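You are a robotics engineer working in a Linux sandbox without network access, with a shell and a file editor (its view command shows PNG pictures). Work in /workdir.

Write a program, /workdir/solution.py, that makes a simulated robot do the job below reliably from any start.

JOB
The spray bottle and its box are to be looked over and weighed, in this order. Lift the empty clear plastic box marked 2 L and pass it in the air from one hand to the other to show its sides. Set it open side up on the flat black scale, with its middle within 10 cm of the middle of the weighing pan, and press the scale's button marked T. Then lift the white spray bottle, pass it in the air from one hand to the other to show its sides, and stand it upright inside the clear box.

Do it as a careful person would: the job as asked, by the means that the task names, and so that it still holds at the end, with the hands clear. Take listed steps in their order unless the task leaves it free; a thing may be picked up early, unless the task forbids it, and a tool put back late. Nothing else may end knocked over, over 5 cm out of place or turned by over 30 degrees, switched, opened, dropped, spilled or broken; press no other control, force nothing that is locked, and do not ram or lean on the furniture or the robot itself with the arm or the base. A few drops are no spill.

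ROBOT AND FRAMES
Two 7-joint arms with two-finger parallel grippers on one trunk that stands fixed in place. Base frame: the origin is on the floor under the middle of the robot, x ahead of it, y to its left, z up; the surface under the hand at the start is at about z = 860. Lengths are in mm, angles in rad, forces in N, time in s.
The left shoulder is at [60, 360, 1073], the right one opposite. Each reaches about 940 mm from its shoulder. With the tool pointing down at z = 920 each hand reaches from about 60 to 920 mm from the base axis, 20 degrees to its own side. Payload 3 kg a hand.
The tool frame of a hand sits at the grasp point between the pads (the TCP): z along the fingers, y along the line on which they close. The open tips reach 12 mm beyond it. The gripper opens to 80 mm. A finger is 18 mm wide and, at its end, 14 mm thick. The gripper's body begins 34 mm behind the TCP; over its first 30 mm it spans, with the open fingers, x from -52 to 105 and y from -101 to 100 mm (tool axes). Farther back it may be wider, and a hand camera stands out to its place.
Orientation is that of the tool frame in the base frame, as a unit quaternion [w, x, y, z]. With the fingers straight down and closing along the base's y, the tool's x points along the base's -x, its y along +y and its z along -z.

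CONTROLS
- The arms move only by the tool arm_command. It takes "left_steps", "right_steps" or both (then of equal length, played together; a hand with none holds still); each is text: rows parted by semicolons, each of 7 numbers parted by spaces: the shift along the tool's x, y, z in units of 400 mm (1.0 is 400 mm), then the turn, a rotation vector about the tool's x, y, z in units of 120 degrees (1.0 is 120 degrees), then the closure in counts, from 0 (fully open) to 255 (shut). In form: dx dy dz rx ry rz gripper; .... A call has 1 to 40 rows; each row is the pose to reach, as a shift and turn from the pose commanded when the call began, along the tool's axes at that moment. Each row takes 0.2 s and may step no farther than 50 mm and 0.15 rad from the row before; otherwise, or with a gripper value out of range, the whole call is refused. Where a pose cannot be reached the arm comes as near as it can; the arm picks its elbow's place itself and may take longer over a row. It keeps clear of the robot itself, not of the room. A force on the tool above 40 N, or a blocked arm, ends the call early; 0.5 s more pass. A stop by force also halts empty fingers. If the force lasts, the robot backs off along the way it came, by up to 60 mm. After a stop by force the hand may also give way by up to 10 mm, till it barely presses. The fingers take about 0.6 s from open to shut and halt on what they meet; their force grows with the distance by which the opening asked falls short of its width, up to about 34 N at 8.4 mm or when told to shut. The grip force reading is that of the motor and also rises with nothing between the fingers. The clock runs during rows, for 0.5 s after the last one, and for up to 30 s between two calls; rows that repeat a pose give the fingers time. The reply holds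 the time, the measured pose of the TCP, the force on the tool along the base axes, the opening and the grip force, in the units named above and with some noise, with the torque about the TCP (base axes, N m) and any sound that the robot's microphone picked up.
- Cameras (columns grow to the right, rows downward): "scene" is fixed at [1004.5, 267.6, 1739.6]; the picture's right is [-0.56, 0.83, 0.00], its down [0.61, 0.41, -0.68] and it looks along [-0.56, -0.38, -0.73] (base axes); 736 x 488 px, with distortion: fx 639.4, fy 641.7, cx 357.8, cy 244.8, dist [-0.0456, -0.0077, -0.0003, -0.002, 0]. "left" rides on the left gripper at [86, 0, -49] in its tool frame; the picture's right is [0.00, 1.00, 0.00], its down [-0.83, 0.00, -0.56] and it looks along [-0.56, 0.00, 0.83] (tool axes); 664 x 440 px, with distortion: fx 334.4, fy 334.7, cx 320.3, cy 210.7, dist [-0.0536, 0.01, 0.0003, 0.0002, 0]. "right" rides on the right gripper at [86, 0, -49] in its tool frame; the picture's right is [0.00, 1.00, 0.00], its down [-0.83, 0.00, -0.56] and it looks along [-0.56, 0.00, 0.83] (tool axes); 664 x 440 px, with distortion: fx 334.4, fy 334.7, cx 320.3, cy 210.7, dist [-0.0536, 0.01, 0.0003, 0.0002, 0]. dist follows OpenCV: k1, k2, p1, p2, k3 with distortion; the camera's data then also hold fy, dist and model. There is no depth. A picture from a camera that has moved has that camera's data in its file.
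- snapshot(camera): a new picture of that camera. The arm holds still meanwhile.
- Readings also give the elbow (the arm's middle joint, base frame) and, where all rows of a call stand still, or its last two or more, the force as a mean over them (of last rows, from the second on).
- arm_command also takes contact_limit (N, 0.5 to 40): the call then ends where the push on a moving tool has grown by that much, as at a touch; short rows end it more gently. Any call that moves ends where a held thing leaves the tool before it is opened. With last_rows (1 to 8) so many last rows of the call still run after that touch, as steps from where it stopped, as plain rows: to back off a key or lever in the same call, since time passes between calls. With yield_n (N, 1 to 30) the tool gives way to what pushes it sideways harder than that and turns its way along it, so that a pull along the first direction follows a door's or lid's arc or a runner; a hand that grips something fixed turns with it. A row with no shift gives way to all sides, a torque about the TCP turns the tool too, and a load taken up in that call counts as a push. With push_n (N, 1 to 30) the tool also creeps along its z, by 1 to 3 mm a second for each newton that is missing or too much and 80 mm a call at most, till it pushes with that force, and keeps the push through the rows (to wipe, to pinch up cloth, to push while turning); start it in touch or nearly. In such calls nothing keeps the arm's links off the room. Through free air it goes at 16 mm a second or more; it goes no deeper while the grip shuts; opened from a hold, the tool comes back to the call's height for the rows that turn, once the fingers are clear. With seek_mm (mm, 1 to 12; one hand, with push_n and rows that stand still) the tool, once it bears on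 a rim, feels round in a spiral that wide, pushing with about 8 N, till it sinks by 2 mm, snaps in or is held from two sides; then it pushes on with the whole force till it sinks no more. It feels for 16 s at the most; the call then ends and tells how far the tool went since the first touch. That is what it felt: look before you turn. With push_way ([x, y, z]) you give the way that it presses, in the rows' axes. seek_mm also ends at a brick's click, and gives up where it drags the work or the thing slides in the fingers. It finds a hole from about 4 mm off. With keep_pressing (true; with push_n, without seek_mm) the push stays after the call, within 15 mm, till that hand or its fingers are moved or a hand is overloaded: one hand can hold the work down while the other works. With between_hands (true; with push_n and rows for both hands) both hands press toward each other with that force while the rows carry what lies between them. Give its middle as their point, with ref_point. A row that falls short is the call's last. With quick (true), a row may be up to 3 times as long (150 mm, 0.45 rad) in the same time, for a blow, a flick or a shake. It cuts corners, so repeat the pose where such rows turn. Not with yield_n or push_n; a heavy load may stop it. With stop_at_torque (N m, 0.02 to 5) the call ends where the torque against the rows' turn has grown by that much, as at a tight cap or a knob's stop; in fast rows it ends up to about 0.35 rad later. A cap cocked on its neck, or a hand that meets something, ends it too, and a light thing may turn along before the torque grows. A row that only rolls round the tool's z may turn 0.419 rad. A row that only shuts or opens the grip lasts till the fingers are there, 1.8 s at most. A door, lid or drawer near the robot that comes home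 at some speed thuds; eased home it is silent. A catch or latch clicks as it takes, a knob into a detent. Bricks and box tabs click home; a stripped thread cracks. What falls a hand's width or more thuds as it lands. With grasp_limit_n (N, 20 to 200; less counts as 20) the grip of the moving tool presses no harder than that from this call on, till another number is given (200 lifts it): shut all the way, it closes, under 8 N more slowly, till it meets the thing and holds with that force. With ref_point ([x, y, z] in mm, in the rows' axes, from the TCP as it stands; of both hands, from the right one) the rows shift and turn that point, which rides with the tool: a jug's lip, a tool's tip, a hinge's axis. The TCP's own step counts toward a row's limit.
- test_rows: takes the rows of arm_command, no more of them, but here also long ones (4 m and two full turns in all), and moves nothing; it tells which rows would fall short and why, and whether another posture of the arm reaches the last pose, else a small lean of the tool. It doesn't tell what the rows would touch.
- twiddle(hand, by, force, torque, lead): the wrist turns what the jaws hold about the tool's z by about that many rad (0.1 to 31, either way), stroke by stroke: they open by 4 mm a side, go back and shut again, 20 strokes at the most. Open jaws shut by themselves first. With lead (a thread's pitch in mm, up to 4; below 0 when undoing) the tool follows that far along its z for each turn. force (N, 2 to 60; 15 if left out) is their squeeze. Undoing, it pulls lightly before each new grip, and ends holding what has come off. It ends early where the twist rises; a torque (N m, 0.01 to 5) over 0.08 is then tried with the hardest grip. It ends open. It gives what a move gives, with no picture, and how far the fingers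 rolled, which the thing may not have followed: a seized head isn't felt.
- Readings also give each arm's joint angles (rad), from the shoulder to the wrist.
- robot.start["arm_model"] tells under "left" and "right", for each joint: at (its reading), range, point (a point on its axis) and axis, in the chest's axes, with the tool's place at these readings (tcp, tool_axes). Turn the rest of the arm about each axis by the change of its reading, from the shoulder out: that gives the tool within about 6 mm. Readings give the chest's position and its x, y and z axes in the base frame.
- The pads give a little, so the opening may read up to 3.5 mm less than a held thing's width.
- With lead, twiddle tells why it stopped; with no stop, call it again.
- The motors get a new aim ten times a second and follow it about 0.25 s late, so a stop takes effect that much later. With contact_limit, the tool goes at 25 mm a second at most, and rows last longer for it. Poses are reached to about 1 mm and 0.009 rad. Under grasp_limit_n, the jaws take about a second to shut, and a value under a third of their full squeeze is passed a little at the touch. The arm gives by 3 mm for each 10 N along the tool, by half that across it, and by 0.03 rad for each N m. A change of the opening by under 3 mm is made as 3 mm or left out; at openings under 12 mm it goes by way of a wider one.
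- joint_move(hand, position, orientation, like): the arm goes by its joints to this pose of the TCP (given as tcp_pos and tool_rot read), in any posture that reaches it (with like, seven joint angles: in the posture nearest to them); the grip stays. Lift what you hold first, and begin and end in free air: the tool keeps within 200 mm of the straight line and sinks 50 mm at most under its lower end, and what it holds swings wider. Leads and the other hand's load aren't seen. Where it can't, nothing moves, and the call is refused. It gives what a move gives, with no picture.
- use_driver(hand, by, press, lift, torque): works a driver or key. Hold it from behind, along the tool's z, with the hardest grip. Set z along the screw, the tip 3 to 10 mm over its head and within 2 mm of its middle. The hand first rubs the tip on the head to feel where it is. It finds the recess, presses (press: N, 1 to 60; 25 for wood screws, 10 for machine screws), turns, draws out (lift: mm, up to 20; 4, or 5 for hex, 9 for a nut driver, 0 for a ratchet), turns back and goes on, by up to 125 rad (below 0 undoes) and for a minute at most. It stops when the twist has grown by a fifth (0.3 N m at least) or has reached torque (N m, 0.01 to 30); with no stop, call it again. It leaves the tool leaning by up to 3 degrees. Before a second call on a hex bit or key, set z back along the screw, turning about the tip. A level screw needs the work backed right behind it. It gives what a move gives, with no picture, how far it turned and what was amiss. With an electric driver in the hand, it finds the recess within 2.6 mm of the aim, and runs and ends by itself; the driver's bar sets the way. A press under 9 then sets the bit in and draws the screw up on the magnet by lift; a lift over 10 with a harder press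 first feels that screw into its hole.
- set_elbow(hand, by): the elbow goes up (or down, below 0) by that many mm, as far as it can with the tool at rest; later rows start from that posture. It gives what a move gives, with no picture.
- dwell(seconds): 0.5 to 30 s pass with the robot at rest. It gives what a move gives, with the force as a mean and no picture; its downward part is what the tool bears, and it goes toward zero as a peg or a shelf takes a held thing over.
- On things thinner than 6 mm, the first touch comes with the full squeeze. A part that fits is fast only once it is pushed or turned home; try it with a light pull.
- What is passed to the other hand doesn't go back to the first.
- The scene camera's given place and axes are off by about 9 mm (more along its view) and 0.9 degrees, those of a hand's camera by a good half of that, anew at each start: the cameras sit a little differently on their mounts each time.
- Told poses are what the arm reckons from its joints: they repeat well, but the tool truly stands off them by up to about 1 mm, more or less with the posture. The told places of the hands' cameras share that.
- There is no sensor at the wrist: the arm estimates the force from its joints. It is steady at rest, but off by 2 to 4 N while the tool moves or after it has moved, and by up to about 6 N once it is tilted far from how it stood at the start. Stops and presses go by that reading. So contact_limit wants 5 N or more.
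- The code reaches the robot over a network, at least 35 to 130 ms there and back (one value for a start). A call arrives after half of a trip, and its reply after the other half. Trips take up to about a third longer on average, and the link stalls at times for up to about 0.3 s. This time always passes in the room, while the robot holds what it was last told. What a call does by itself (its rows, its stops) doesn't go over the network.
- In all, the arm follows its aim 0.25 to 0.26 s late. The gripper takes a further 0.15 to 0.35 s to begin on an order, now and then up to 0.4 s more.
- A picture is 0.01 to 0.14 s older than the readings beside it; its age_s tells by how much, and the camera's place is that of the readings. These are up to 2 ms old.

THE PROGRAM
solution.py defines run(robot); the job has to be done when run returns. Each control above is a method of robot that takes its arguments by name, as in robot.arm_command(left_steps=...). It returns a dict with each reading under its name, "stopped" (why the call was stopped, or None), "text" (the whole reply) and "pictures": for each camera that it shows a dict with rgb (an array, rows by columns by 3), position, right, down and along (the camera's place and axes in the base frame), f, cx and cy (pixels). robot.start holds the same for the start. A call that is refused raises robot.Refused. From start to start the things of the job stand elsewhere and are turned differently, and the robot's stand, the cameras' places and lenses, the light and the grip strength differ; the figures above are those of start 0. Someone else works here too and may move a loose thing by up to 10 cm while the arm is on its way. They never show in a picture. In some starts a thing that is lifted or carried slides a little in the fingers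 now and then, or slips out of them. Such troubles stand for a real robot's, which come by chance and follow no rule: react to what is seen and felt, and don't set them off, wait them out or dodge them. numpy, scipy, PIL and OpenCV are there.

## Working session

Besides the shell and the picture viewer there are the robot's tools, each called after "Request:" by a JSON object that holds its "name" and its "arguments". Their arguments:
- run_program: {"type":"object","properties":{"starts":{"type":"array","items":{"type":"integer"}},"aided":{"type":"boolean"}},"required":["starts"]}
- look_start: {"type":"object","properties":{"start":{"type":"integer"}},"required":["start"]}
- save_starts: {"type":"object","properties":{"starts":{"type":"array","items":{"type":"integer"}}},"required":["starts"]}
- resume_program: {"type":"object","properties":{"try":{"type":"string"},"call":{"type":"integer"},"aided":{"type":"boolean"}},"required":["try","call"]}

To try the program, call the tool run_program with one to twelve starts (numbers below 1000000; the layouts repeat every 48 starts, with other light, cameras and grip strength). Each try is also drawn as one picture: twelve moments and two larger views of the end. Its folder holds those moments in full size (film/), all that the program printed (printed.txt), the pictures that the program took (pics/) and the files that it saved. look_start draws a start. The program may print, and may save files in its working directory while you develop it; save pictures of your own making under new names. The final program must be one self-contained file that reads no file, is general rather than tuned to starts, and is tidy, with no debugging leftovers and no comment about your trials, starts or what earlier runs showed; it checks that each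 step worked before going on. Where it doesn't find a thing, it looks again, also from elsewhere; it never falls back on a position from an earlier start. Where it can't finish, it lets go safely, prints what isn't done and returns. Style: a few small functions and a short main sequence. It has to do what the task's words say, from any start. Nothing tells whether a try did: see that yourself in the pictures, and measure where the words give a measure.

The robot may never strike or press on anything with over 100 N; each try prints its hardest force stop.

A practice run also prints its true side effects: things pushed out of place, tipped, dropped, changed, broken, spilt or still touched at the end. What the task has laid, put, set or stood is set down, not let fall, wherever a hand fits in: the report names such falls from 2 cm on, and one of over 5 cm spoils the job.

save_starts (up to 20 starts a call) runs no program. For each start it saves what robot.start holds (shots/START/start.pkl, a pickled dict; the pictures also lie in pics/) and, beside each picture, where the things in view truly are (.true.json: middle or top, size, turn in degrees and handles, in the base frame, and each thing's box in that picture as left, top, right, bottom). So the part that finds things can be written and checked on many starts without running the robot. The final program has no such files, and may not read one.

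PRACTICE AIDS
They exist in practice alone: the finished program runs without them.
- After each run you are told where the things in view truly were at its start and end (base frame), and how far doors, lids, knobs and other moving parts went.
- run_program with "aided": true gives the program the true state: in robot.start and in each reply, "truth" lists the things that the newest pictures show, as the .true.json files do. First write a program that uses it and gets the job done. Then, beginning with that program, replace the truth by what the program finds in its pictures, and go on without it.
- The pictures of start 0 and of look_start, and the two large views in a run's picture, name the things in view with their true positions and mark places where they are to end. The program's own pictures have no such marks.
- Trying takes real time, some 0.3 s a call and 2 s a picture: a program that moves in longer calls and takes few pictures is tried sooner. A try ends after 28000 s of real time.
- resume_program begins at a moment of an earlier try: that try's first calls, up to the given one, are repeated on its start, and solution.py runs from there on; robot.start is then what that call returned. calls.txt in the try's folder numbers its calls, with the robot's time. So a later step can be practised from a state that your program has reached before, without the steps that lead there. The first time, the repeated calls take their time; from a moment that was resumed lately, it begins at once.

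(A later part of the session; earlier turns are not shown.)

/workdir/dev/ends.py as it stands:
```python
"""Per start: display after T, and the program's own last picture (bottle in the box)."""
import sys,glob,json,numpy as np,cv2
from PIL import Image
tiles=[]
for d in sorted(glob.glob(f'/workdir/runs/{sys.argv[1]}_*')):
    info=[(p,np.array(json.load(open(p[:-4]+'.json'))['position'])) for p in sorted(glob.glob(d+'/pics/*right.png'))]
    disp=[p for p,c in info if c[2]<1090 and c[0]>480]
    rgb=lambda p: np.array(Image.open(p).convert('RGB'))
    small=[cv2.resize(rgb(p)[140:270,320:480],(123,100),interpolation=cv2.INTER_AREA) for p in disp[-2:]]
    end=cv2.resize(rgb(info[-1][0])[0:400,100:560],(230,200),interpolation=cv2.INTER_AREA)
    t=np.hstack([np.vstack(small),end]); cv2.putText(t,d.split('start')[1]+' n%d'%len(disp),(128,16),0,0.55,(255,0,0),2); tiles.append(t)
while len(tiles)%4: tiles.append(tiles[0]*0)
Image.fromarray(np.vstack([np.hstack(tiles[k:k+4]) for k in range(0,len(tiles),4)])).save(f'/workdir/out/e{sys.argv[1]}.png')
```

Request:
{"name": "run_program", "arguments": {"starts": [383,384,385,386,387,388,389,390,391,392,393,394]}}

```text
start 383: the program ran to its end; ended at 242 s after 113 calls; force stops 0; side effects: none; picture: runs/090_start383/film.png
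truly, at the start (base frame, mm): finished parts box middle [418.0, 280.0, 901.0], turned -177.0 degrees; bench scale pan top [733.0, -150.0, 878.0], turned -90.0 degrees; bench scale tare button middle [629.0, -205.0, 879.0], slid to -0.0 (shut 0.0, open 2.0); spray bottle middle [365.0, 83.0, 995.0], turned -40.0 degrees; tray top [418.0, 280.0, 864.0], turned -177.0 degrees; bench scale middle [715.0, -150.0, 869.0], turned -90.0 degrees; filament scrap middle [633.0, -278.0, 861.0], turned -60.0 degrees; spray bottle trigger middle [337.0, 106.0, 1085.0], turned to -0.0 degrees (shut 0.0, open 20.0); print head middle [841.0, -452.0, 1080.0], slid to 90.0 (shut 0.0, open 100.0); filament scrap middle [809.0, -252.0, 861.0], turned 20.0 degrees; printed test cube middle [710.0, 15.0, 870.0], turned -75.0 degrees; printer file button middle [702.0, -444.0, 889.0], slid to -0.0 (shut 0.0, open 2.0); printer spool middle [908.0, -450.0, 1138.0], turned to -0.0 degrees (shut 0.0, open 360.0); printed hook middle [631.0, 34.0, 864.0], turned -140.0 degrees; print bed middle [820.0, -450.0, 933.0], slid to 0.0 (shut -32.0, open 32.0); printer carriage middle [840.0, -433.0, 923.0], slid to 0.0 (shut -55.0, open 30.0)
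truly, at the end (base frame, mm): finished parts box middle [740.0, -116.0, 919.0], turned -54.0 degrees; bench scale pan top [733.0, -150.0, 878.0], turned -90.0 degrees; bench scale tare button middle [629.0, -205.0, 879.0], slid to -0.0 (shut 0.0, open 2.0); spray bottle middle [728.0, -102.0, 1017.0], turned 134.0 degrees; tray top [740.0, -116.0, 882.0], turned -54.0 degrees; spray bottle trigger middle [753.0, -128.0, 1107.0], turned to -0.0 degrees (shut 0.0, open 20.0)
truly, parts that move: bench scale tare button slides from 0 (shut) to 2 (open) mm: -0 at the start, -0 to 2 on the way, -0 at the end; spray bottle trigger turns from 0 (shut) to 20 (open) degrees: -0 at the start, -0 to -0 on the way, -0 at the end; print head slides from 0 (shut) to 100 (open) mm: 90 at the start, 90 to 90 on the way, 90 at the end; printer file button slides from 0 (shut) to 2 (open) mm: -0 at the start, -0 to -0 on the way, -0 at the end; printer spool turns from 0 (shut) to 360 (open) degrees: -0 at the start, -0 to -0 on the way, -0 at the end; print bed slides from -32 (shut) to 32 (open) mm: 0 at the start, 0 to 0 on the way, 0 at the end; printer carriage slides from -55 (shut) to 30 (open) mm: 0 at the start, 0 to 0 on the way, 0 at the end; printer heat button slides from 0 (shut) to 2 (open) mm: -0 at the start, -0 to -0 on the way, -0 at the end
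Done: the bottle stands in the tared box on the scale.

start 384: the program ran to its end; ended at 241 s after 112 calls; force stops 0; side effects: none; picture: runs/090_start384/film.png
truly, at the start (base frame, mm): finished parts box middle [484.0, 124.0, 901.0], turned -10.0 degrees; bench scale pan top [783.0, -200.0, 878.0], turned -90.0 degrees; bench scale tare button middle [679.0, -255.0, 879.0], slid to -0.0 (shut 0.0, open 2.0); spray bottle middle [437.0, -200.0, 995.0], turned 166.0 degrees; tray top [484.0, 124.0, 864.0], turned -10.0 degrees; spray bottle trigger middle [473.0, -209.0, 1085.0], turned to -0.0 degrees (shut 0.0, open 20.0); filament scrap middle [683.0, -328.0, 861.0], turned -60.0 degrees; index card middle [680.0, 235.0, 861.0], turned -94.0 degrees; printed peg middle [670.0, 105.0, 875.0], turned -90.0 degrees; printed base plate middle [785.0, 215.0, 866.0], turned -86.0 degrees; thick printed peg middle [655.0, 55.0, 875.0], turned -90.0 degrees; index card middle [685.0, 385.0, 861.0], turned -87.0 degrees; printed hook middle [751.0, 71.0, 864.0], turned -65.0 degrees; printer file button middle [752.0, -494.0, 889.0], slid to -0.0 (shut 0.0, open 2.0); index card middle [790.0, 380.0, 861.0], turned -97.0 degrees; printer heat button middle [752.0, -526.0, 889.0], slid to -0.0 (shut 0.0, open 2.0)
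truly, at the end (base frame, mm): finished parts box middle [790.0, -173.0, 919.0], turned 125.0 degrees; bench scale pan top [783.0, -200.0, 878.0], turned -90.0 degrees; bench scale tare button middle [679.0, -255.0, 879.0], slid to -0.0 (shut 0.0, open 2.0); spray bottle middle [775.0, -155.0, 1017.0], turned 134.0 degrees; tray top [790.0, -173.0, 882.0], turned 125.0 degrees; spray bottle trigger middle [801.0, -182.0, 1107.0], turned to -0.0 degrees (shut 0.0, open 20.0)
truly, parts that move: bench scale tare button slides from 0 (shut) to 2 (open) mm: -0 at the start, -0 to 2 on the way, -0 at the end; spray bottle trigger turns from 0 (shut) to 20 (open) degrees: -0 at the start, -0 to -0 on the way, -0 at the end; printer file button slides from 0 (shut) to 2 (open) mm: -0 at the start, -0 to -0 on the way, -0 at the end; printer heat button slides from 0 (shut) to 2 (open) mm: -0 at the start, -0 to -0 on the way, -0 at the end; print head slides from 0 (shut) to 100 (open) mm: 90 at the start, 90 to 90 on the way, 90 at the end; printer spool turns from 0 (shut) to 360 (open) degrees: -0 at the start, -0 to -0 on the way, -0 at the end; printer print button slides from 0 (shut) to 2 (open) mm: -0 at the start, -0 to -0 on the way, -0 at the end; printer power switch turns from -11 (shut) to 11 (open) degrees: -11 at the start, -11 to -11 on the way, -11 at the end
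Done: the bottle stands in the tared box on the scale.

start 385: the program ran to its end; ended at 287 s after 139 calls; force stops 0; side effects: none; picture: runs/090_start385/film.png
truly, at the start (base frame, mm): finished parts box middle [492.0, 172.0, 901.0], turned 65.0 degrees; bench scale pan top [783.0, -100.0, 878.0], turned -90.0 degrees; bench scale tare button middle [679.0, -155.0, 879.0], slid to -0.0 (shut 0.0, open 2.0); spray bottle middle [559.0, -164.0, 995.0], turned -78.0 degrees; tray top [492.0, 172.0, 864.0], turned 65.0 degrees; spray bottle trigger middle [552.0, -128.0, 1085.0], turned to -0.0 degrees (shut 0.0, open 20.0); thick printed peg middle [655.0, 155.0, 875.0], turned -90.0 degrees; printed peg middle [670.0, 205.0, 875.0], turned -90.0 degrees; printed hook middle [681.0, 84.0, 864.0], turned -140.0 degrees; index card middle [680.0, 335.0, 861.0], turned -94.0 degrees; printed hook middle [751.0, 171.0, 864.0], turned -65.0 degrees; printed test cube middle [760.0, 65.0, 870.0], turned -75.0 degrees; filament scrap middle [683.0, -228.0, 861.0], turned -60.0 degrees; printed base plate middle [785.0, 315.0, 866.0], turned -86.0 degrees
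truly, at the end (base frame, mm): finished parts box middle [789.0, -66.0, 919.0], turned 125.0 degrees; bench scale pan top [783.0, -100.0, 878.0], turned -90.0 degrees; bench scale tare button middle [679.0, -155.0, 879.0], slid to -0.0 (shut 0.0, open 2.0); spray bottle middle [779.0, -51.0, 1017.0], turned 133.0 degrees; tray top [789.0, -66.0, 882.0], turned 125.0 degrees
truly, parts that move: bench scale tare button slides from 0 (shut) to 2 (open) mm: -0 at the start, -0 to 2 on the way, -0 at the end; spray bottle trigger turns from 0 (shut) to 20 (open) degrees: -0 at the start, -0 to -0 on the way, -0 at the end; print head slides from 0 (shut) to 100 (open) mm: 90 at the start, 90 to 90 on the way, 90 at the end; printer spool turns from 0 (shut) to 360 (open) degrees: -0 at the start, -0 to -0 on the way, -0 at the end; print bed slides from -32 (shut) to 32 (open) mm: 0 at the start, 0 to 0 on the way, 0 at the end; printer carriage slides from -55 (shut) to 30 (open) mm: 0 at the start, 0 to 0 on the way, 0 at the end; printer power switch turns from -11 (shut) to 11 (open) degrees: -11 at the start, -11 to -11 on the way, -11 at the end; printer file button slides from 0 (shut) to 2 (open) mm: -0 at the start, -0 to -0 on the way, -0 at the end
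Trouble while trying to pass the box from the left hand to the right: the box slipped out of the left hand
Done: the bottle stands in the tared box on the scale.

start 386: the program ran to its end; ended at 235 s after 112 calls; force stops 0; side effects: none; picture: runs/090_start386/film.png
truly, at the start (base frame, mm): finished parts box middle [521.0, 216.0, 901.0], turned 85.0 degrees; bench scale pan top [783.0, -150.0, 878.0], turned -90.0 degrees; bench scale tare button middle [679.0, -205.0, 879.0], slid to -0.0 (shut 0.0, open 2.0); spray bottle middle [492.0, -66.0, 995.0], turned -33.0 degrees; tray top [521.0, 216.0, 864.0], turned 85.0 degrees; spray bottle trigger middle [461.0, -46.0, 1085.0], turned to -0.0 degrees (shut 0.0, open 20.0); filament scrap middle [683.0, -278.0, 861.0], turned -60.0 degrees; printed peg middle [670.0, 155.0, 875.0], turned -90.0 degrees; thick printed peg middle [655.0, 105.0, 875.0], turned -90.0 degrees; index card middle [680.0, 285.0, 861.0], turned -94.0 degrees; print head middle [891.0, -452.0, 1080.0], slid to 90.0 (shut 0.0, open 100.0); bench scale middle [765.0, -150.0, 869.0], turned -90.0 degrees; printer file button middle [752.0, -444.0, 889.0], slid to -0.0 (shut 0.0, open 2.0); printer spool middle [958.0, -450.0, 1138.0], turned to -0.0 degrees (shut 0.0, open 360.0); index card middle [685.0, 435.0, 861.0], turned -87.0 degrees; printed hook middle [681.0, 34.0, 864.0], turned -140.0 degrees
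truly, at the end (base frame, mm): finished parts box middle [788.0, -117.0, 919.0], turned 125.0 degrees; bench scale pan top [783.0, -150.0, 878.0], turned -90.0 degrees; bench scale tare button middle [679.0, -205.0, 879.0], slid to -0.0 (shut 0.0, open 2.0); spray bottle middle [778.0, -101.0, 1017.0], turned 134.0 degrees; tray top [788.0, -117.0, 882.0], turned 125.0 degrees
truly, parts that move: bench scale tare button slides from 0 (shut) to 2 (open) mm: -0 at the start, -0 to 2 on the way, -0 at the end; spray bottle trigger turns from 0 (shut) to 20 (open) degrees: -0 at the start, -0 to -0 on the way, -0 at the end; print head slides from 0 (shut) to 100 (open) mm: 90 at the start, 90 to 90 on the way, 90 at the end; printer file button slides from 0 (shut) to 2 (open) mm: -0 at the start, -0 to -0 on the way, -0 at the end; printer spool turns from 0 (shut) to 360 (open) degrees: -0 at the start, -0 to -0 on the way, -0 at the end; printer heat button slides from 0 (shut) to 2 (open) mm: -0 at the start, -0 to -0 on the way, -0 at the end; printer power switch turns from -11 (shut) to 11 (open) degrees: -11 at the start, -11 to -11 on the way, -11 at the end; print bed slides from -32 (shut) to 32 (open) mm: 0 at the start, 0 to 0 on the way, 0 at the end
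Done: the bottle stands in the tared box on the scale.

start 387: the program ran to its end; ended at 243 s after 111 calls; force stops 0; side effects: none; picture: runs/090_start387/film.png
truly, at the start (base frame, mm): finished parts box middle [450.0, 278.0, 901.0], turned -80.0 degrees; bench scale pan top [733.0, -150.0, 878.0], turned -90.0 degrees; bench scale tare button middle [629.0, -205.0, 879.0], slid to -0.0 (shut 0.0, open 2.0); spray bottle middle [413.0, -261.0, 995.0], turned -170.0 degrees; tray top [450.0, 278.0, 864.0], turned -80.0 degrees; spray bottle trigger middle [449.0, -254.0, 1085.0], turned to -0.0 degrees (shut 0.0, open 20.0); filament scrap middle [633.0, -278.0, 861.0], turned -60.0 degrees; printer file button middle [702.0, -444.0, 889.0], slid to -0.0 (shut 0.0, open 2.0); bench scale middle [715.0, -150.0, 869.0], turned -90.0 degrees; print head middle [841.0, -452.0, 1080.0], slid to 90.0 (shut 0.0, open 100.0); printer heat button middle [702.0, -476.0, 889.0], slid to -0.0 (shut 0.0, open 2.0); printer print button middle [702.0, -508.0, 889.0], slid to -0.0 (shut 0.0, open 2.0); filament scrap middle [809.0, -252.0, 861.0], turned 20.0 degrees; print bed middle [820.0, -450.0, 933.0], slid to 0.0 (shut -32.0, open 32.0); printer carriage middle [840.0, -433.0, 923.0], slid to 0.0 (shut -55.0, open 30.0); small filament printer middle [829.0, -450.0, 1030.0], turned -90.0 degrees
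truly, at the end (base frame, mm): finished parts box middle [739.0, -116.0, 919.0], turned -54.0 degrees; bench scale pan top [733.0, -150.0, 878.0], turned -90.0 degrees; bench scale tare button middle [629.0, -205.0, 879.0], slid to -0.0 (shut 0.0, open 2.0); spray bottle middle [731.0, -101.0, 1017.0], turned 134.0 degrees; tray top [739.0, -116.0, 882.0], turned -54.0 degrees; spray bottle trigger middle [757.0, -128.0, 1107.0], turned to -0.0 degrees (shut 0.0, open 20.0)
truly, parts that move: bench scale tare button slides from 0 (shut) to 2 (open) mm: -0 at the start, -0 to 2 on the way, -0 at the end; spray bottle trigger turns from 0 (shut) to 20 (open) degrees: -0 at the start, -0 to -0 on the way, -0 at the end; printer file button slides from 0 (shut) to 2 (open) mm: -0 at the start, -0 to -0 on the way, -0 at the end; print head slides from 0 (shut) to 100 (open) mm: 90 at the start, 90 to 90 on the way, 90 at the end; printer heat button slides from 0 (shut) to 2 (open) mm: -0 at the start, -0 to -0 on the way, -0 at the end; printer print button slides from 0 (shut) to 2 (open) mm: -0 at the start, -0 to -0 on the way, -0 at the end; print bed slides from -32 (shut) to 32 (open) mm: 0 at the start, 0 to 0 on the way, 0 at the end; printer carriage slides from -55 (shut) to 30 (open) mm: 0 at the start, 0 to 0 on the way, 0 at the end
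Done: the bottle stands in the tared box on the scale.

start 388: the program ran to its end; ended at 241 s after 112 calls; force stops 0; side effects: none; picture: runs/090_start388/film.png
truly, at the start (base frame, mm): finished parts box middle [538.0, 1.0, 901.0], turned -99.0 degrees; bench scale pan top [833.0, -150.0, 878.0], turned -90.0 degrees; bench scale tare button middle [729.0, -205.0, 879.0], slid to -0.0 (shut 0.0, open 2.0); spray bottle middle [535.0, -225.0, 995.0], turned 56.0 degrees; tray top [538.0, 1.0, 864.0], turned -99.0 degrees; spray bottle trigger middle [514.0, -256.0, 1085.0], turned to -0.0 degrees (shut 0.0, open 20.0); printed peg middle [720.0, 155.0, 875.0], turned -90.0 degrees; thick printed peg middle [705.0, 105.0, 875.0], turned -90.0 degrees; index card middle [730.0, 285.0, 861.0], turned -94.0 degrees; printed hook middle [731.0, 34.0, 864.0], turned -140.0 degrees; printed hook middle [801.0, 121.0, 864.0], turned -65.0 degrees; printed base plate middle [835.0, 265.0, 866.0], turned -86.0 degrees; printed test cube middle [810.0, 15.0, 870.0], turned -75.0 degrees; filament scrap middle [733.0, -278.0, 861.0], turned -60.0 degrees; index card middle [735.0, 435.0, 861.0], turned -87.0 degrees
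truly, at the end (base frame, mm): finished parts box middle [839.0, -118.0, 919.0], turned -54.0 degrees; bench scale pan top [833.0, -150.0, 878.0], turned -90.0 degrees; bench scale tare button middle [729.0, -205.0, 879.0], slid to -0.0 (shut 0.0, open 2.0); spray bottle middle [831.0, -102.0, 1017.0], turned 134.0 degrees; tray top [839.0, -118.0, 882.0], turned -54.0 degrees
truly, parts that move: bench scale tare button slides from 0 (shut) to 2 (open) mm: -0 at the start, -0 to 2 on the way, -0 at the end; spray bottle trigger turns from 0 (shut) to 20 (open) degrees: -0 at the start, -0 to -0 on the way, -0 at the end; printer file button slides from 0 (shut) to 2 (open) mm: -0 at the start, -0 to -0 on the way, -0 at the end; printer heat button slides from 0 (shut) to 2 (open) mm: -0 at the start, -0 to -0 on the way, -0 at the end; printer print button slides from 0 (shut) to 2 (open) mm: -0 at the start, -0 to -0 on the way, -0 at the end; print head slides from 0 (shut) to 100 (open) mm: 90 at the start, 90 to 90 on the way, 90 at the end; print bed slides from -32 (shut) to 32 (open) mm: 0 at the start, 0 to 0 on the way, 0 at the end; printer spool turns from 0 (shut) to 360 (open) degrees: -0 at the start, -0 to -0 on the way, -0 at the end
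Done: the bottle stands in the tared box on the scale.

start 389: the program ran to its end; ended at 244 s after 116 calls; force stops 0; side effects: none; picture: runs/090_start389/film.png
truly, at the start (base frame, mm): finished parts box middle [475.0, 127.0, 901.0], turned -63.0 degrees; bench scale pan top [783.0, -150.0, 878.0], turned -90.0 degrees; bench scale tare button middle [679.0, -205.0, 879.0], slid to -0.0 (shut 0.0, open 2.0); spray bottle middle [529.0, -299.0, 995.0], turned -92.0 degrees; tray top [475.0, 127.0, 864.0], turned -63.0 degrees; spray bottle trigger middle [531.0, -262.0, 1085.0], turned to -0.0 degrees (shut 0.0, open 20.0); thick printed peg middle [655.0, 105.0, 875.0], turned -90.0 degrees; printed peg middle [670.0, 155.0, 875.0], turned -90.0 degrees; printed hook middle [681.0, 34.0, 864.0], turned -140.0 degrees; printed hook middle [751.0, 121.0, 864.0], turned -65.0 degrees; filament scrap middle [683.0, -278.0, 861.0], turned -60.0 degrees; printed test cube middle [760.0, 15.0, 870.0], turned -75.0 degrees; index card middle [680.0, 285.0, 861.0], turned -94.0 degrees
truly, at the end (base frame, mm): finished parts box middle [790.0, -116.0, 919.0], turned -54.0 degrees; bench scale pan top [783.0, -150.0, 878.0], turned -90.0 degrees; bench scale tare button middle [679.0, -205.0, 879.0], slid to -0.0 (shut 0.0, open 2.0); spray bottle middle [779.0, -101.0, 1017.0], turned 134.0 degrees; tray top [790.0, -116.0, 882.0], turned -54.0 degrees
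truly, parts that move: bench scale tare button slides from 0 (shut) to 2 (open) mm: -0 at the start, -0 to 2 on the way, -0 at the end; spray bottle trigger turns from 0 (shut) to 20 (open) degrees: -0 at the start, -0 to -0 on the way, -0 at the end; print head slides from 0 (shut) to 100 (open) mm: 90 at the start, 90 to 90 on the way, 90 at the end; printer spool turns from 0 (shut) to 360 (open) degrees: -0 at the start, -0 to -0 on the way, -0 at the end; printer power switch turns from -11 (shut) to 11 (open) degrees: -11 at the start, -11 to -11 on the way, -11 at the end; print bed slides from -32 (shut) to 32 (open) mm: 0 at the start, 0 to 0 on the way, 0 at the end; printer carriage slides from -55 (shut) to 30 (open) mm: 0 at the start, 0 to 0 on the way, 0 at the end; printer file button slides from 0 (shut) to 2 (open) mm: -0 at the start, -0 to -0 on the way, -0 at the end
Done: the bottle stands in the tared box on the scale.

start 390: the program ran to its end; ended at 244 s after 113 calls; force stops 0; side effects: none; picture: runs/090_start390/film.png
truly, at the start (base frame, mm): finished parts box middle [453.0, -48.0, 901.0], turned 91.0 degrees; bench scale pan top [733.0, -150.0, 878.0], turned -90.0 degrees; bench scale tare button middle [629.0, -205.0, 879.0], slid to -0.0 (shut 0.0, open 2.0); spray bottle middle [378.0, -325.0, 995.0], turned 180.0 degrees; tray top [453.0, -48.0, 864.0], turned 91.0 degrees; spray bottle trigger middle [415.0, -325.0, 1085.0], turned to -0.0 degrees (shut 0.0, open 20.0); thick printed peg middle [605.0, 105.0, 875.0], turned -90.0 degrees; filament scrap middle [633.0, -278.0, 861.0], turned -60.0 degrees; printed hook middle [631.0, 34.0, 864.0], turned -140.0 degrees; printed peg middle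 [620.0, 155.0, 875.0], turned -90.0 degrees; printer file button middle [702.0, -444.0, 889.0], slid to -0.0 (shut 0.0, open 2.0); print head middle [841.0, -452.0, 1080.0], slid to 90.0 (shut 0.0, open 100.0)
truly, at the end (base frame, mm): finished parts box middle [739.0, -116.0, 919.0], turned 126.0 degrees; bench scale pan top [733.0, -150.0, 878.0], turned -90.0 degrees; bench scale tare button middle [629.0, -205.0, 879.0], slid to -0.0 (shut 0.0, open 2.0); spray bottle middle [728.0, -103.0, 1017.0], turned 134.0 degrees; tray top [739.0, -116.0, 882.0], turned 126.0 degrees; spray bottle trigger middle [754.0, -129.0, 1107.0], turned to -0.0 degrees (shut 0.0, open 20.0)
truly, parts that move: bench scale tare button slides from 0 (shut) to 2 (open) mm: -0 at the start, -0 to 2 on the way, -0 at the end; spray bottle trigger turns from 0 (shut) to 20 (open) degrees: -0 at the start, -0 to -0 on the way, -0 at the end; printer file button slides from 0 (shut) to 2 (open) mm: -0 at the start, -0 to -0 on the way, -0 at the end; print head slides from 0 (shut) to 100 (open) mm: 90 at the start, 90 to 90 on the way, 90 at the end; printer spool turns from 0 (shut) to 360 (open) degrees: -0 at the start, -0 to -0 on the way, -0 at the end; printer heat button slides from 0 (shut) to 2 (open) mm: -0 at the start, -0 to -0 on the way, -0 at the end; printer print button slides from 0 (shut) to 2 (open) mm: -0 at the start, -0 to -0 on the way, -0 at the end; printer power switch turns from -11 (shut) to 11 (open) degrees: -11 at the start, -11 to -11 on the way, -11 at the end
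Done: the bottle stands in the tared box on the scale.

start 391: the program ran to its end; ended at 236 s after 112 calls; force stops 0; side effects: none; picture: runs/090_start391/film.png
truly, at the start (base frame, mm): finished parts box middle [442.0, 250.0, 901.0], turned -13.0 degrees; bench scale pan top [733.0, -150.0, 878.0], turned -90.0 degrees; bench scale tare button middle [629.0, -205.0, 879.0], slid to -0.0 (shut 0.0, open 2.0); spray bottle middle [564.0, -312.0, 995.0], turned -82.0 degrees; tray top [442.0, 250.0, 864.0], turned -13.0 degrees; spray bottle trigger middle [559.0, -275.0, 1085.0], turned to -0.0 degrees (shut 0.0, open 20.0); printed peg middle [620.0, 155.0, 875.0], turned -90.0 degrees; index card middle [630.0, 285.0, 861.0], turned -94.0 degrees; thick printed peg middle [605.0, 105.0, 875.0], turned -90.0 degrees; printed base plate middle [735.0, 265.0, 866.0], turned -86.0 degrees; printed hook middle [701.0, 121.0, 864.0], turned -65.0 degrees; filament scrap middle [633.0, -278.0, 861.0], turned -60.0 degrees; printed hook middle [631.0, 34.0, 864.0], turned -140.0 degrees; index card middle [635.0, 435.0, 861.0], turned -87.0 degrees; printed test cube middle [710.0, 15.0, 870.0], turned -75.0 degrees; index card middle [740.0, 430.0, 861.0], turned -97.0 degrees
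truly, at the end (base frame, mm): finished parts box middle [738.0, -118.0, 919.0], turned 126.0 degrees; bench scale pan top [733.0, -150.0, 878.0], turned -90.0 degrees; bench scale tare button middle [629.0, -205.0, 879.0], slid to -0.0 (shut 0.0, open 2.0); spray bottle middle [729.0, -104.0, 1017.0], turned 134.0 degrees; tray top [738.0, -118.0, 882.0], turned 126.0 degrees; spray bottle trigger middle [755.0, -130.0, 1107.0], turned to -0.0 degrees (shut 0.0, open 20.0)
truly, parts that move: bench scale tare button slides from 0 (shut) to 2 (open) mm: -0 at the start, -0 to 2 on the way, -0 at the end; spray bottle trigger turns from 0 (shut) to 20 (open) degrees: -0 at the start, -0 to -0 on the way, -0 at the end; printer file button slides from 0 (shut) to 2 (open) mm: -0 at the start, -0 to -0 on the way, -0 at the end; printer heat button slides from 0 (shut) to 2 (open) mm: -0 at the start, -0 to -0 on the way, -0 at the end; print head slides from 0 (shut) to 100 (open) mm: 90 at the start, 90 to 90 on the way, 90 at the end; printer spool turns from 0 (shut) to 360 (open) degrees: -0 at the start, -0 to -0 on the way, -0 at the end; print bed slides from -32 (shut) to 32 (open) mm: 0 at the start, 0 to 0 on the way, 0 at the end; printer print button slides from 0 (shut) to 2 (open) mm: -0 at the start, -0 to -0 on the way, -0 at the end
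Done: the bottle stands in the tared box on the scale.

start 392: the program ran to its end; ended at 238 s after 113 calls; force stops 0; side effects: none; picture: runs/090_start392/film.png
truly, at the start (base frame, mm): finished parts box middle [473.0, 191.0, 901.0], turned 173.0 degrees; bench scale pan top [783.0, -100.0, 878.0], turned -90.0 degrees; bench scale tare button middle [679.0, -155.0, 879.0], slid to -0.0 (shut 0.0, open 2.0); spray bottle middle [567.0, 8.0, 995.0], turned 2.0 degrees; tray top [473.0, 191.0, 864.0], turned 173.0 degrees; spray bottle trigger middle [530.0, 7.0, 1085.0], turned to -0.0 degrees (shut 0.0, open 20.0); printed peg middle [670.0, 205.0, 875.0], turned -90.0 degrees; thick printed peg middle [655.0, 155.0, 875.0], turned -90.0 degrees; filament scrap middle [683.0, -228.0, 861.0], turned -60.0 degrees; index card middle [680.0, 335.0, 861.0], turned -94.0 degrees; print head middle [891.0, -402.0, 1080.0], slid to 90.0 (shut 0.0, open 100.0); printed hook middle [751.0, 171.0, 864.0], turned -65.0 degrees; printer file button middle [752.0, -394.0, 889.0], slid to -0.0 (shut 0.0, open 2.0); printed hook middle [681.0, 84.0, 864.0], turned -140.0 degrees; printed base plate middle [785.0, 315.0, 866.0], turned -86.0 degrees; bench scale middle [765.0, -100.0, 869.0], turned -90.0 degrees
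truly, at the end (base frame, mm): finished parts box middle [790.0, -69.0, 919.0], turned -55.0 degrees; bench scale tare button middle [679.0, -155.0, 879.0], slid to -0.0 (shut 0.0, open 2.0); spray bottle middle [782.0, -52.0, 1017.0], turned 134.0 degrees; tray top [790.0, -69.0, 882.0], turned -55.0 degrees
truly, parts that move: bench scale tare button slides from 0 (shut) to 2 (open) mm: -0 at the start, -0 to 2 on the way, -0 at the end; spray bottle trigger turns from 0 (shut) to 20 (open) degrees: -0 at the start, -0 to -0 on the way, -0 at the end; print head slides from 0 (shut) to 100 (open) mm: 90 at the start, 90 to 90 on the way, 90 at the end; printer file button slides from 0 (shut) to 2 (open) mm: -0 at the start, -0 to -0 on the way, -0 at the end; printer heat button slides from 0 (shut) to 2 (open) mm: -0 at the start, -0 to -0 on the way, -0 at the end; printer print button slides from 0 (shut) to 2 (open) mm: -0 at the start, -0 to -0 on the way, -0 at the end; print bed slides from -32 (shut) to 32 (open) mm: 0 at the start, 0 to 0 on the way, 0 at the end; printer spool turns from 0 (shut) to 360 (open) degrees: -0 at the start, -0 to -0 on the way, -0 at the end
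Done: the bottle stands in the tared box on the scale.

start 393: the program ran to its end; ended at 235 s after 113 calls; force stops 0; side effects: none; picture: runs/090_start393/film.png
truly, at the start (base frame, mm): finished parts box middle [545.0, 81.0, 901.0], turned 71.0 degrees; bench scale pan top [833.0, -150.0, 878.0], turned -90.0 degrees; bench scale tare button middle [729.0, -205.0, 879.0], slid to -0.0 (shut 0.0, open 2.0); spray bottle middle [459.0, -155.0, 995.0], turned -70.0 degrees; tray top [545.0, 81.0, 864.0], turned 71.0 degrees; spray bottle trigger middle [446.0, -120.0, 1085.0], turned to -0.0 degrees (shut 0.0, open 20.0); thick printed peg middle [705.0, 105.0, 875.0], turned -90.0 degrees; printed peg middle [720.0, 155.0, 875.0], turned -90.0 degrees; filament scrap middle [733.0, -278.0, 861.0], turned -60.0 degrees; printed hook middle [731.0, 34.0, 864.0], turned -140.0 degrees; index card middle [730.0, 285.0, 861.0], turned -94.0 degrees; printer file button middle [802.0, -444.0, 889.0], slid to -0.0 (shut 0.0, open 2.0); printed hook middle [801.0, 121.0, 864.0], turned -65.0 degrees; printer heat button middle [802.0, -476.0, 889.0], slid to -0.0 (shut 0.0, open 2.0); print head middle [941.0, -451.0, 1080.0], slid to 90.0 (shut 0.0, open 100.0); bench scale middle [815.0, -150.0, 869.0], turned -90.0 degrees
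truly, at the end (base frame, mm): finished parts box middle [837.0, -115.0, 919.0], turned 126.0 degrees; bench scale pan top [833.0, -150.0, 878.0], turned -90.0 degrees; bench scale tare button middle [729.0, -205.0, 879.0], slid to -0.0 (shut 0.0, open 2.0); spray bottle middle [824.0, -101.0, 1017.0], turned 134.0 degrees; tray top [837.0, -115.0, 882.0], turned 126.0 degrees
truly, parts that move: bench scale tare button slides from 0 (shut) to 2 (open) mm: -0 at the start, -0 to 2 on the way, -0 at the end; spray bottle trigger turns from 0 (shut) to 20 (open) degrees: -0 at the start, -0 to -0 on the way, -0 at the end; printer file button slides from 0 (shut) to 2 (open) mm: -0 at the start, -0 to -0 on the way, -0 at the end; printer heat button slides from 0 (shut) to 2 (open) mm: -0 at the start, -0 to -0 on the way, -0 at the end; print head slides from 0 (shut) to 100 (open) mm: 90 at the start, 90 to 90 on the way, 90 at the end; printer print button slides from 0 (shut) to 2 (open) mm: -0 at the start, -0 to -0 on the way, -0 at the end; printer power switch turns from -11 (shut) to 11 (open) degrees: -11 at the start, -11 to -11 on the way, -11 at the end; print bed slides from -32 (shut) to 32 (open) mm: 0 at the start, 0 to 0 on the way, 0 at the end
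Done: the bottle stands in the tared box on the scale.

start 394: the program ran to its end; ended at 241 s after 112 calls; force stops 0; side effects: none; picture: runs/090_start394/film.png
truly, at the start (base frame, mm): finished parts box middle [430.0, 308.0, 901.0], turned 56.0 degrees; bench scale pan top [733.0, -150.0, 878.0], turned -90.0 degrees; bench scale tare button middle [629.0, -205.0, 879.0], slid to -0.0 (shut 0.0, open 2.0); spray bottle middle [419.0, -247.0, 995.0], turned -2.0 degrees; spray bottle trigger middle [383.0, -246.0, 1085.0], turned to -0.0 degrees (shut 0.0, open 20.0); index card middle [630.0, 285.0, 861.0], turned -94.0 degrees; printed base plate middle [735.0, 265.0, 866.0], turned -86.0 degrees; printed peg middle [620.0, 155.0, 875.0], turned -90.0 degrees; index card middle [635.0, 435.0, 861.0], turned -87.0 degrees; thick printed peg middle [605.0, 105.0, 875.0], turned -90.0 degrees; index card middle [740.0, 430.0, 861.0], turned -97.0 degrees; printed hook middle [701.0, 121.0, 864.0], turned -65.0 degrees; filament scrap middle [829.0, 349.0, 861.0], turned -110.0 degrees; filament scrap middle [633.0, -278.0, 861.0], turned -60.0 degrees; mug middle [900.0, 240.0, 907.0], turned -60.0 degrees; printed hook middle [631.0, 34.0, 864.0], turned -140.0 degrees
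truly, at the end (base frame, mm): finished parts box middle [738.0, -115.0, 919.0], turned 127.0 degrees; bench scale pan top [733.0, -150.0, 878.0], turned -90.0 degrees; bench scale tare button middle [629.0, -205.0, 879.0], slid to -0.0 (shut 0.0, open 2.0); spray bottle middle [723.0, -103.0, 1017.0], turned 135.0 degrees; tray top [738.0, -115.0, 882.0], turned 127.0 degrees; spray bottle trigger middle [749.0, -129.0, 1107.0], turned to -0.0 degrees (shut 0.0, open 20.0)
truly, parts that move: bench scale tare button slides from 0 (shut) to 2 (open) mm: -0 at the start, -0 to 2 on the way, -0 at the end; spray bottle trigger turns from 0 (shut) to 20 (open) degrees: -0 at the start, -0 to -0 on the way, -0 at the end; print head slides from 0 (shut) to 100 (open) mm: 90 at the start, 90 to 90 on the way, 90 at the end; printer file button slides from 0 (shut) to 2 (open) mm: -0 at the start, -0 to -0 on the way, -0 at the end; printer spool turns from 0 (shut) to 360 (open) degrees: -0 at the start, -0 to -0 on the way, -0 at the end; print bed slides from -32 (shut) to 32 (open) mm: 0 at the start, 0 to 0 on the way, 0 at the end; printer carriage slides from -55 (shut) to 30 (open) mm: 0 at the start, 0 to 0 on the way, 0 at the end; printer heat button slides from 0 (shut) to 2 (open) mm: -0 at the start, -0 to -0 on the way, -0 at the end
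Done: the bottle stands in the tared box on the scale.
```

```bash
cd /workdir; python3 dev/ends.py 090; python3 dev/ends.py 083; md5sum solution.py runs/090_start394/solution.py runs/083_start347/solution.py; grep -nE 'open\(|pickle|truth|sleep' solution.py; grep -n '#' solution.py | grep -v -- '-----' | cut -c1-150; for r in 083 084 085 090; do grep -H -v '^Done' runs/${r}_*/printed.txt; done
```

```text
e485624c0a48c407ee3abd743c6fe55f  solution.py
e485624c0a48c407ee3abd743c6fe55f  runs/090_start394/solution.py
e485624c0a48c407ee3abd743c6fe55f  runs/083_start347/solution.py
19:TRAVEL = 1270.0         # height at which a hand clears everything on the table
20:LOW = 45                # height at which things are carried over the bare table
21:PAN, BOX_FLOOR = 18, 4  # heights over the foot of the scale and of the box
22:REACH = 60              # pixels searched on either side of an expected edge
23:SEEN = 0.33             # edge support from which an outline counts as found
123:# Weights on the logarithms of red, green and blue by which a part stands out from what is round it.
126:# parts: convex pieces with their colours. probes: (cue, points at one height, weight) for the coarse search,
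127:# which tries the yaws. floors: the heights at which it can come to stand.
134:SCALE = Thing("scale",  # the origin lies under the middle of the pan; the end with the display faces the robot
140:BOTTLE = Thing("bottle",  # x points along the nozzle
150:FALLEN = Thing("bottle",  # lying on a flat side: the origin is under its foot, and x points to its head
157:# pose: the hand in the thing's frame. widths: the openings that a good hold gives.
158:# play: how far the thing may shift along and turn about the hand's axes while it is held.
163:# The bottle hangs steadily only from its head, so both hands share that when it is passed.
267:            # A mark above the table misses only along the parallax, so its miss across it still counts.
410:        self.held = {}   # hand -> Grasp
411:        self.hold = {}   # hand -> its pose in the frame of the held thing, as last seen
412:        self.width = {}  # hand -> its opening when it took hold
413:        self.at = {}     # name of a thing -> where it last stood
414:        self.aside = {}  # hand -> a place within its reach where the bottle is out of the way
415:        self.lost = []   # names of things that slipped out and have to be looked for
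719:    # Its flat sides face along the table there, so that it does not go over the edge if it slips and topples.
746:    # A box that tips in the fingers hangs low, so it goes in gentle legs and from the front, where the table is bare.
767:    def on_button(height):  # square to the box's long side, with the gripper's body leaning away from the rim
845:        elif grasp.thing is BOX:  # onto the bare strip: straight back, if it is already on its way to the scale
849:            rig.carry(hand, raised(spot, 5), 2, contact_limit=24)  # eases it flat if it is wedged aslant
runs/083_start353/printed.txt:Trouble while trying to set the box on the scale: the box hangs askew in the right hand
runs/084_start363/printed.txt:The bottle slid in the right hand and is taken anew.
runs/085_start374/printed.txt:Trouble while trying to pass the box from the left hand to the right: the box has tipped in the left hand
runs/085_start380/printed.txt:Trouble while trying to set the box on the scale: the box has tipped in the right hand
runs/090_start385/printed.txt:Trouble while trying to pass the box from the left hand to the right: the box slipped out of the left hand
```

View /workdir/out/e090.png

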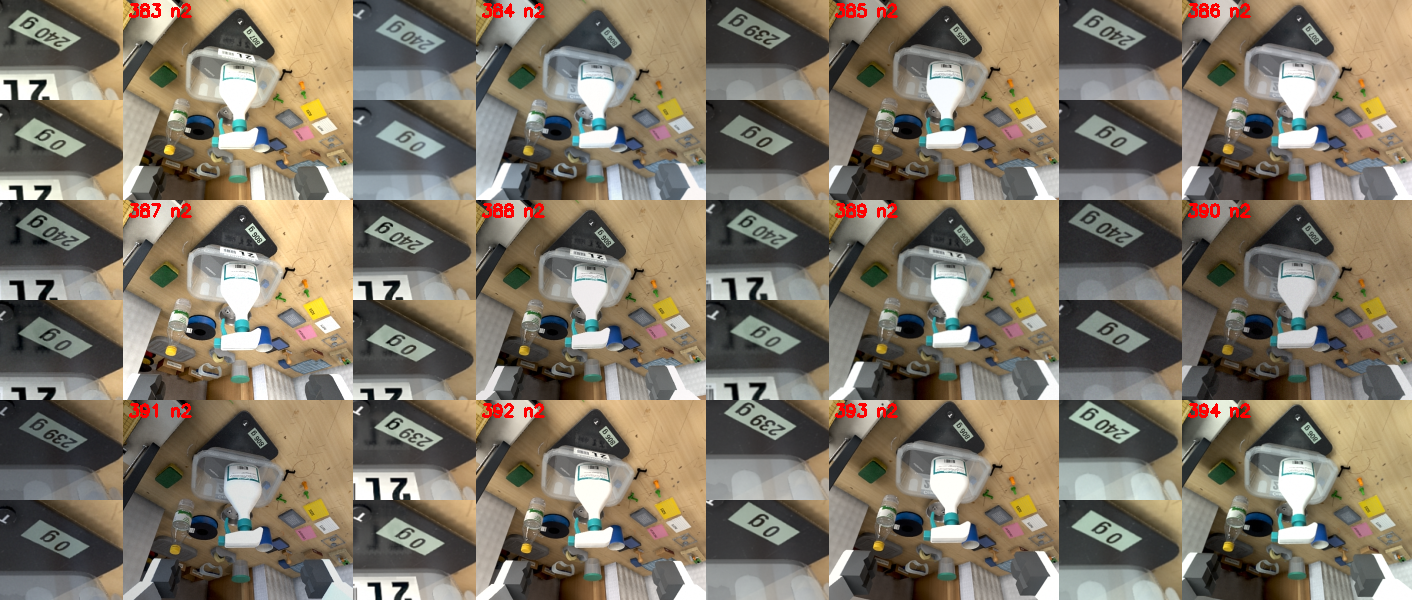

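View /workdir/runs/090_start385/film.png

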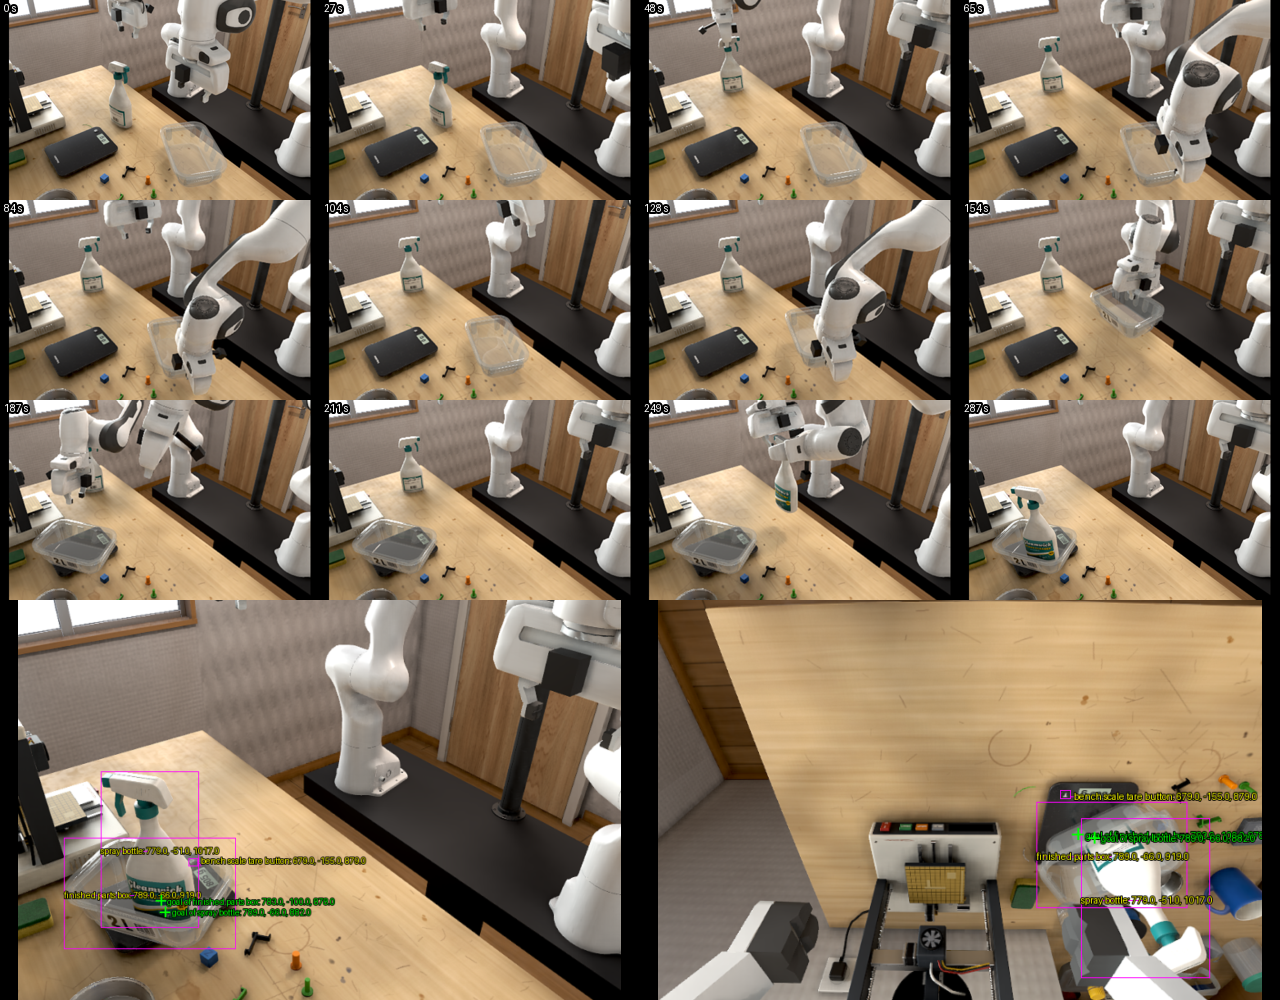

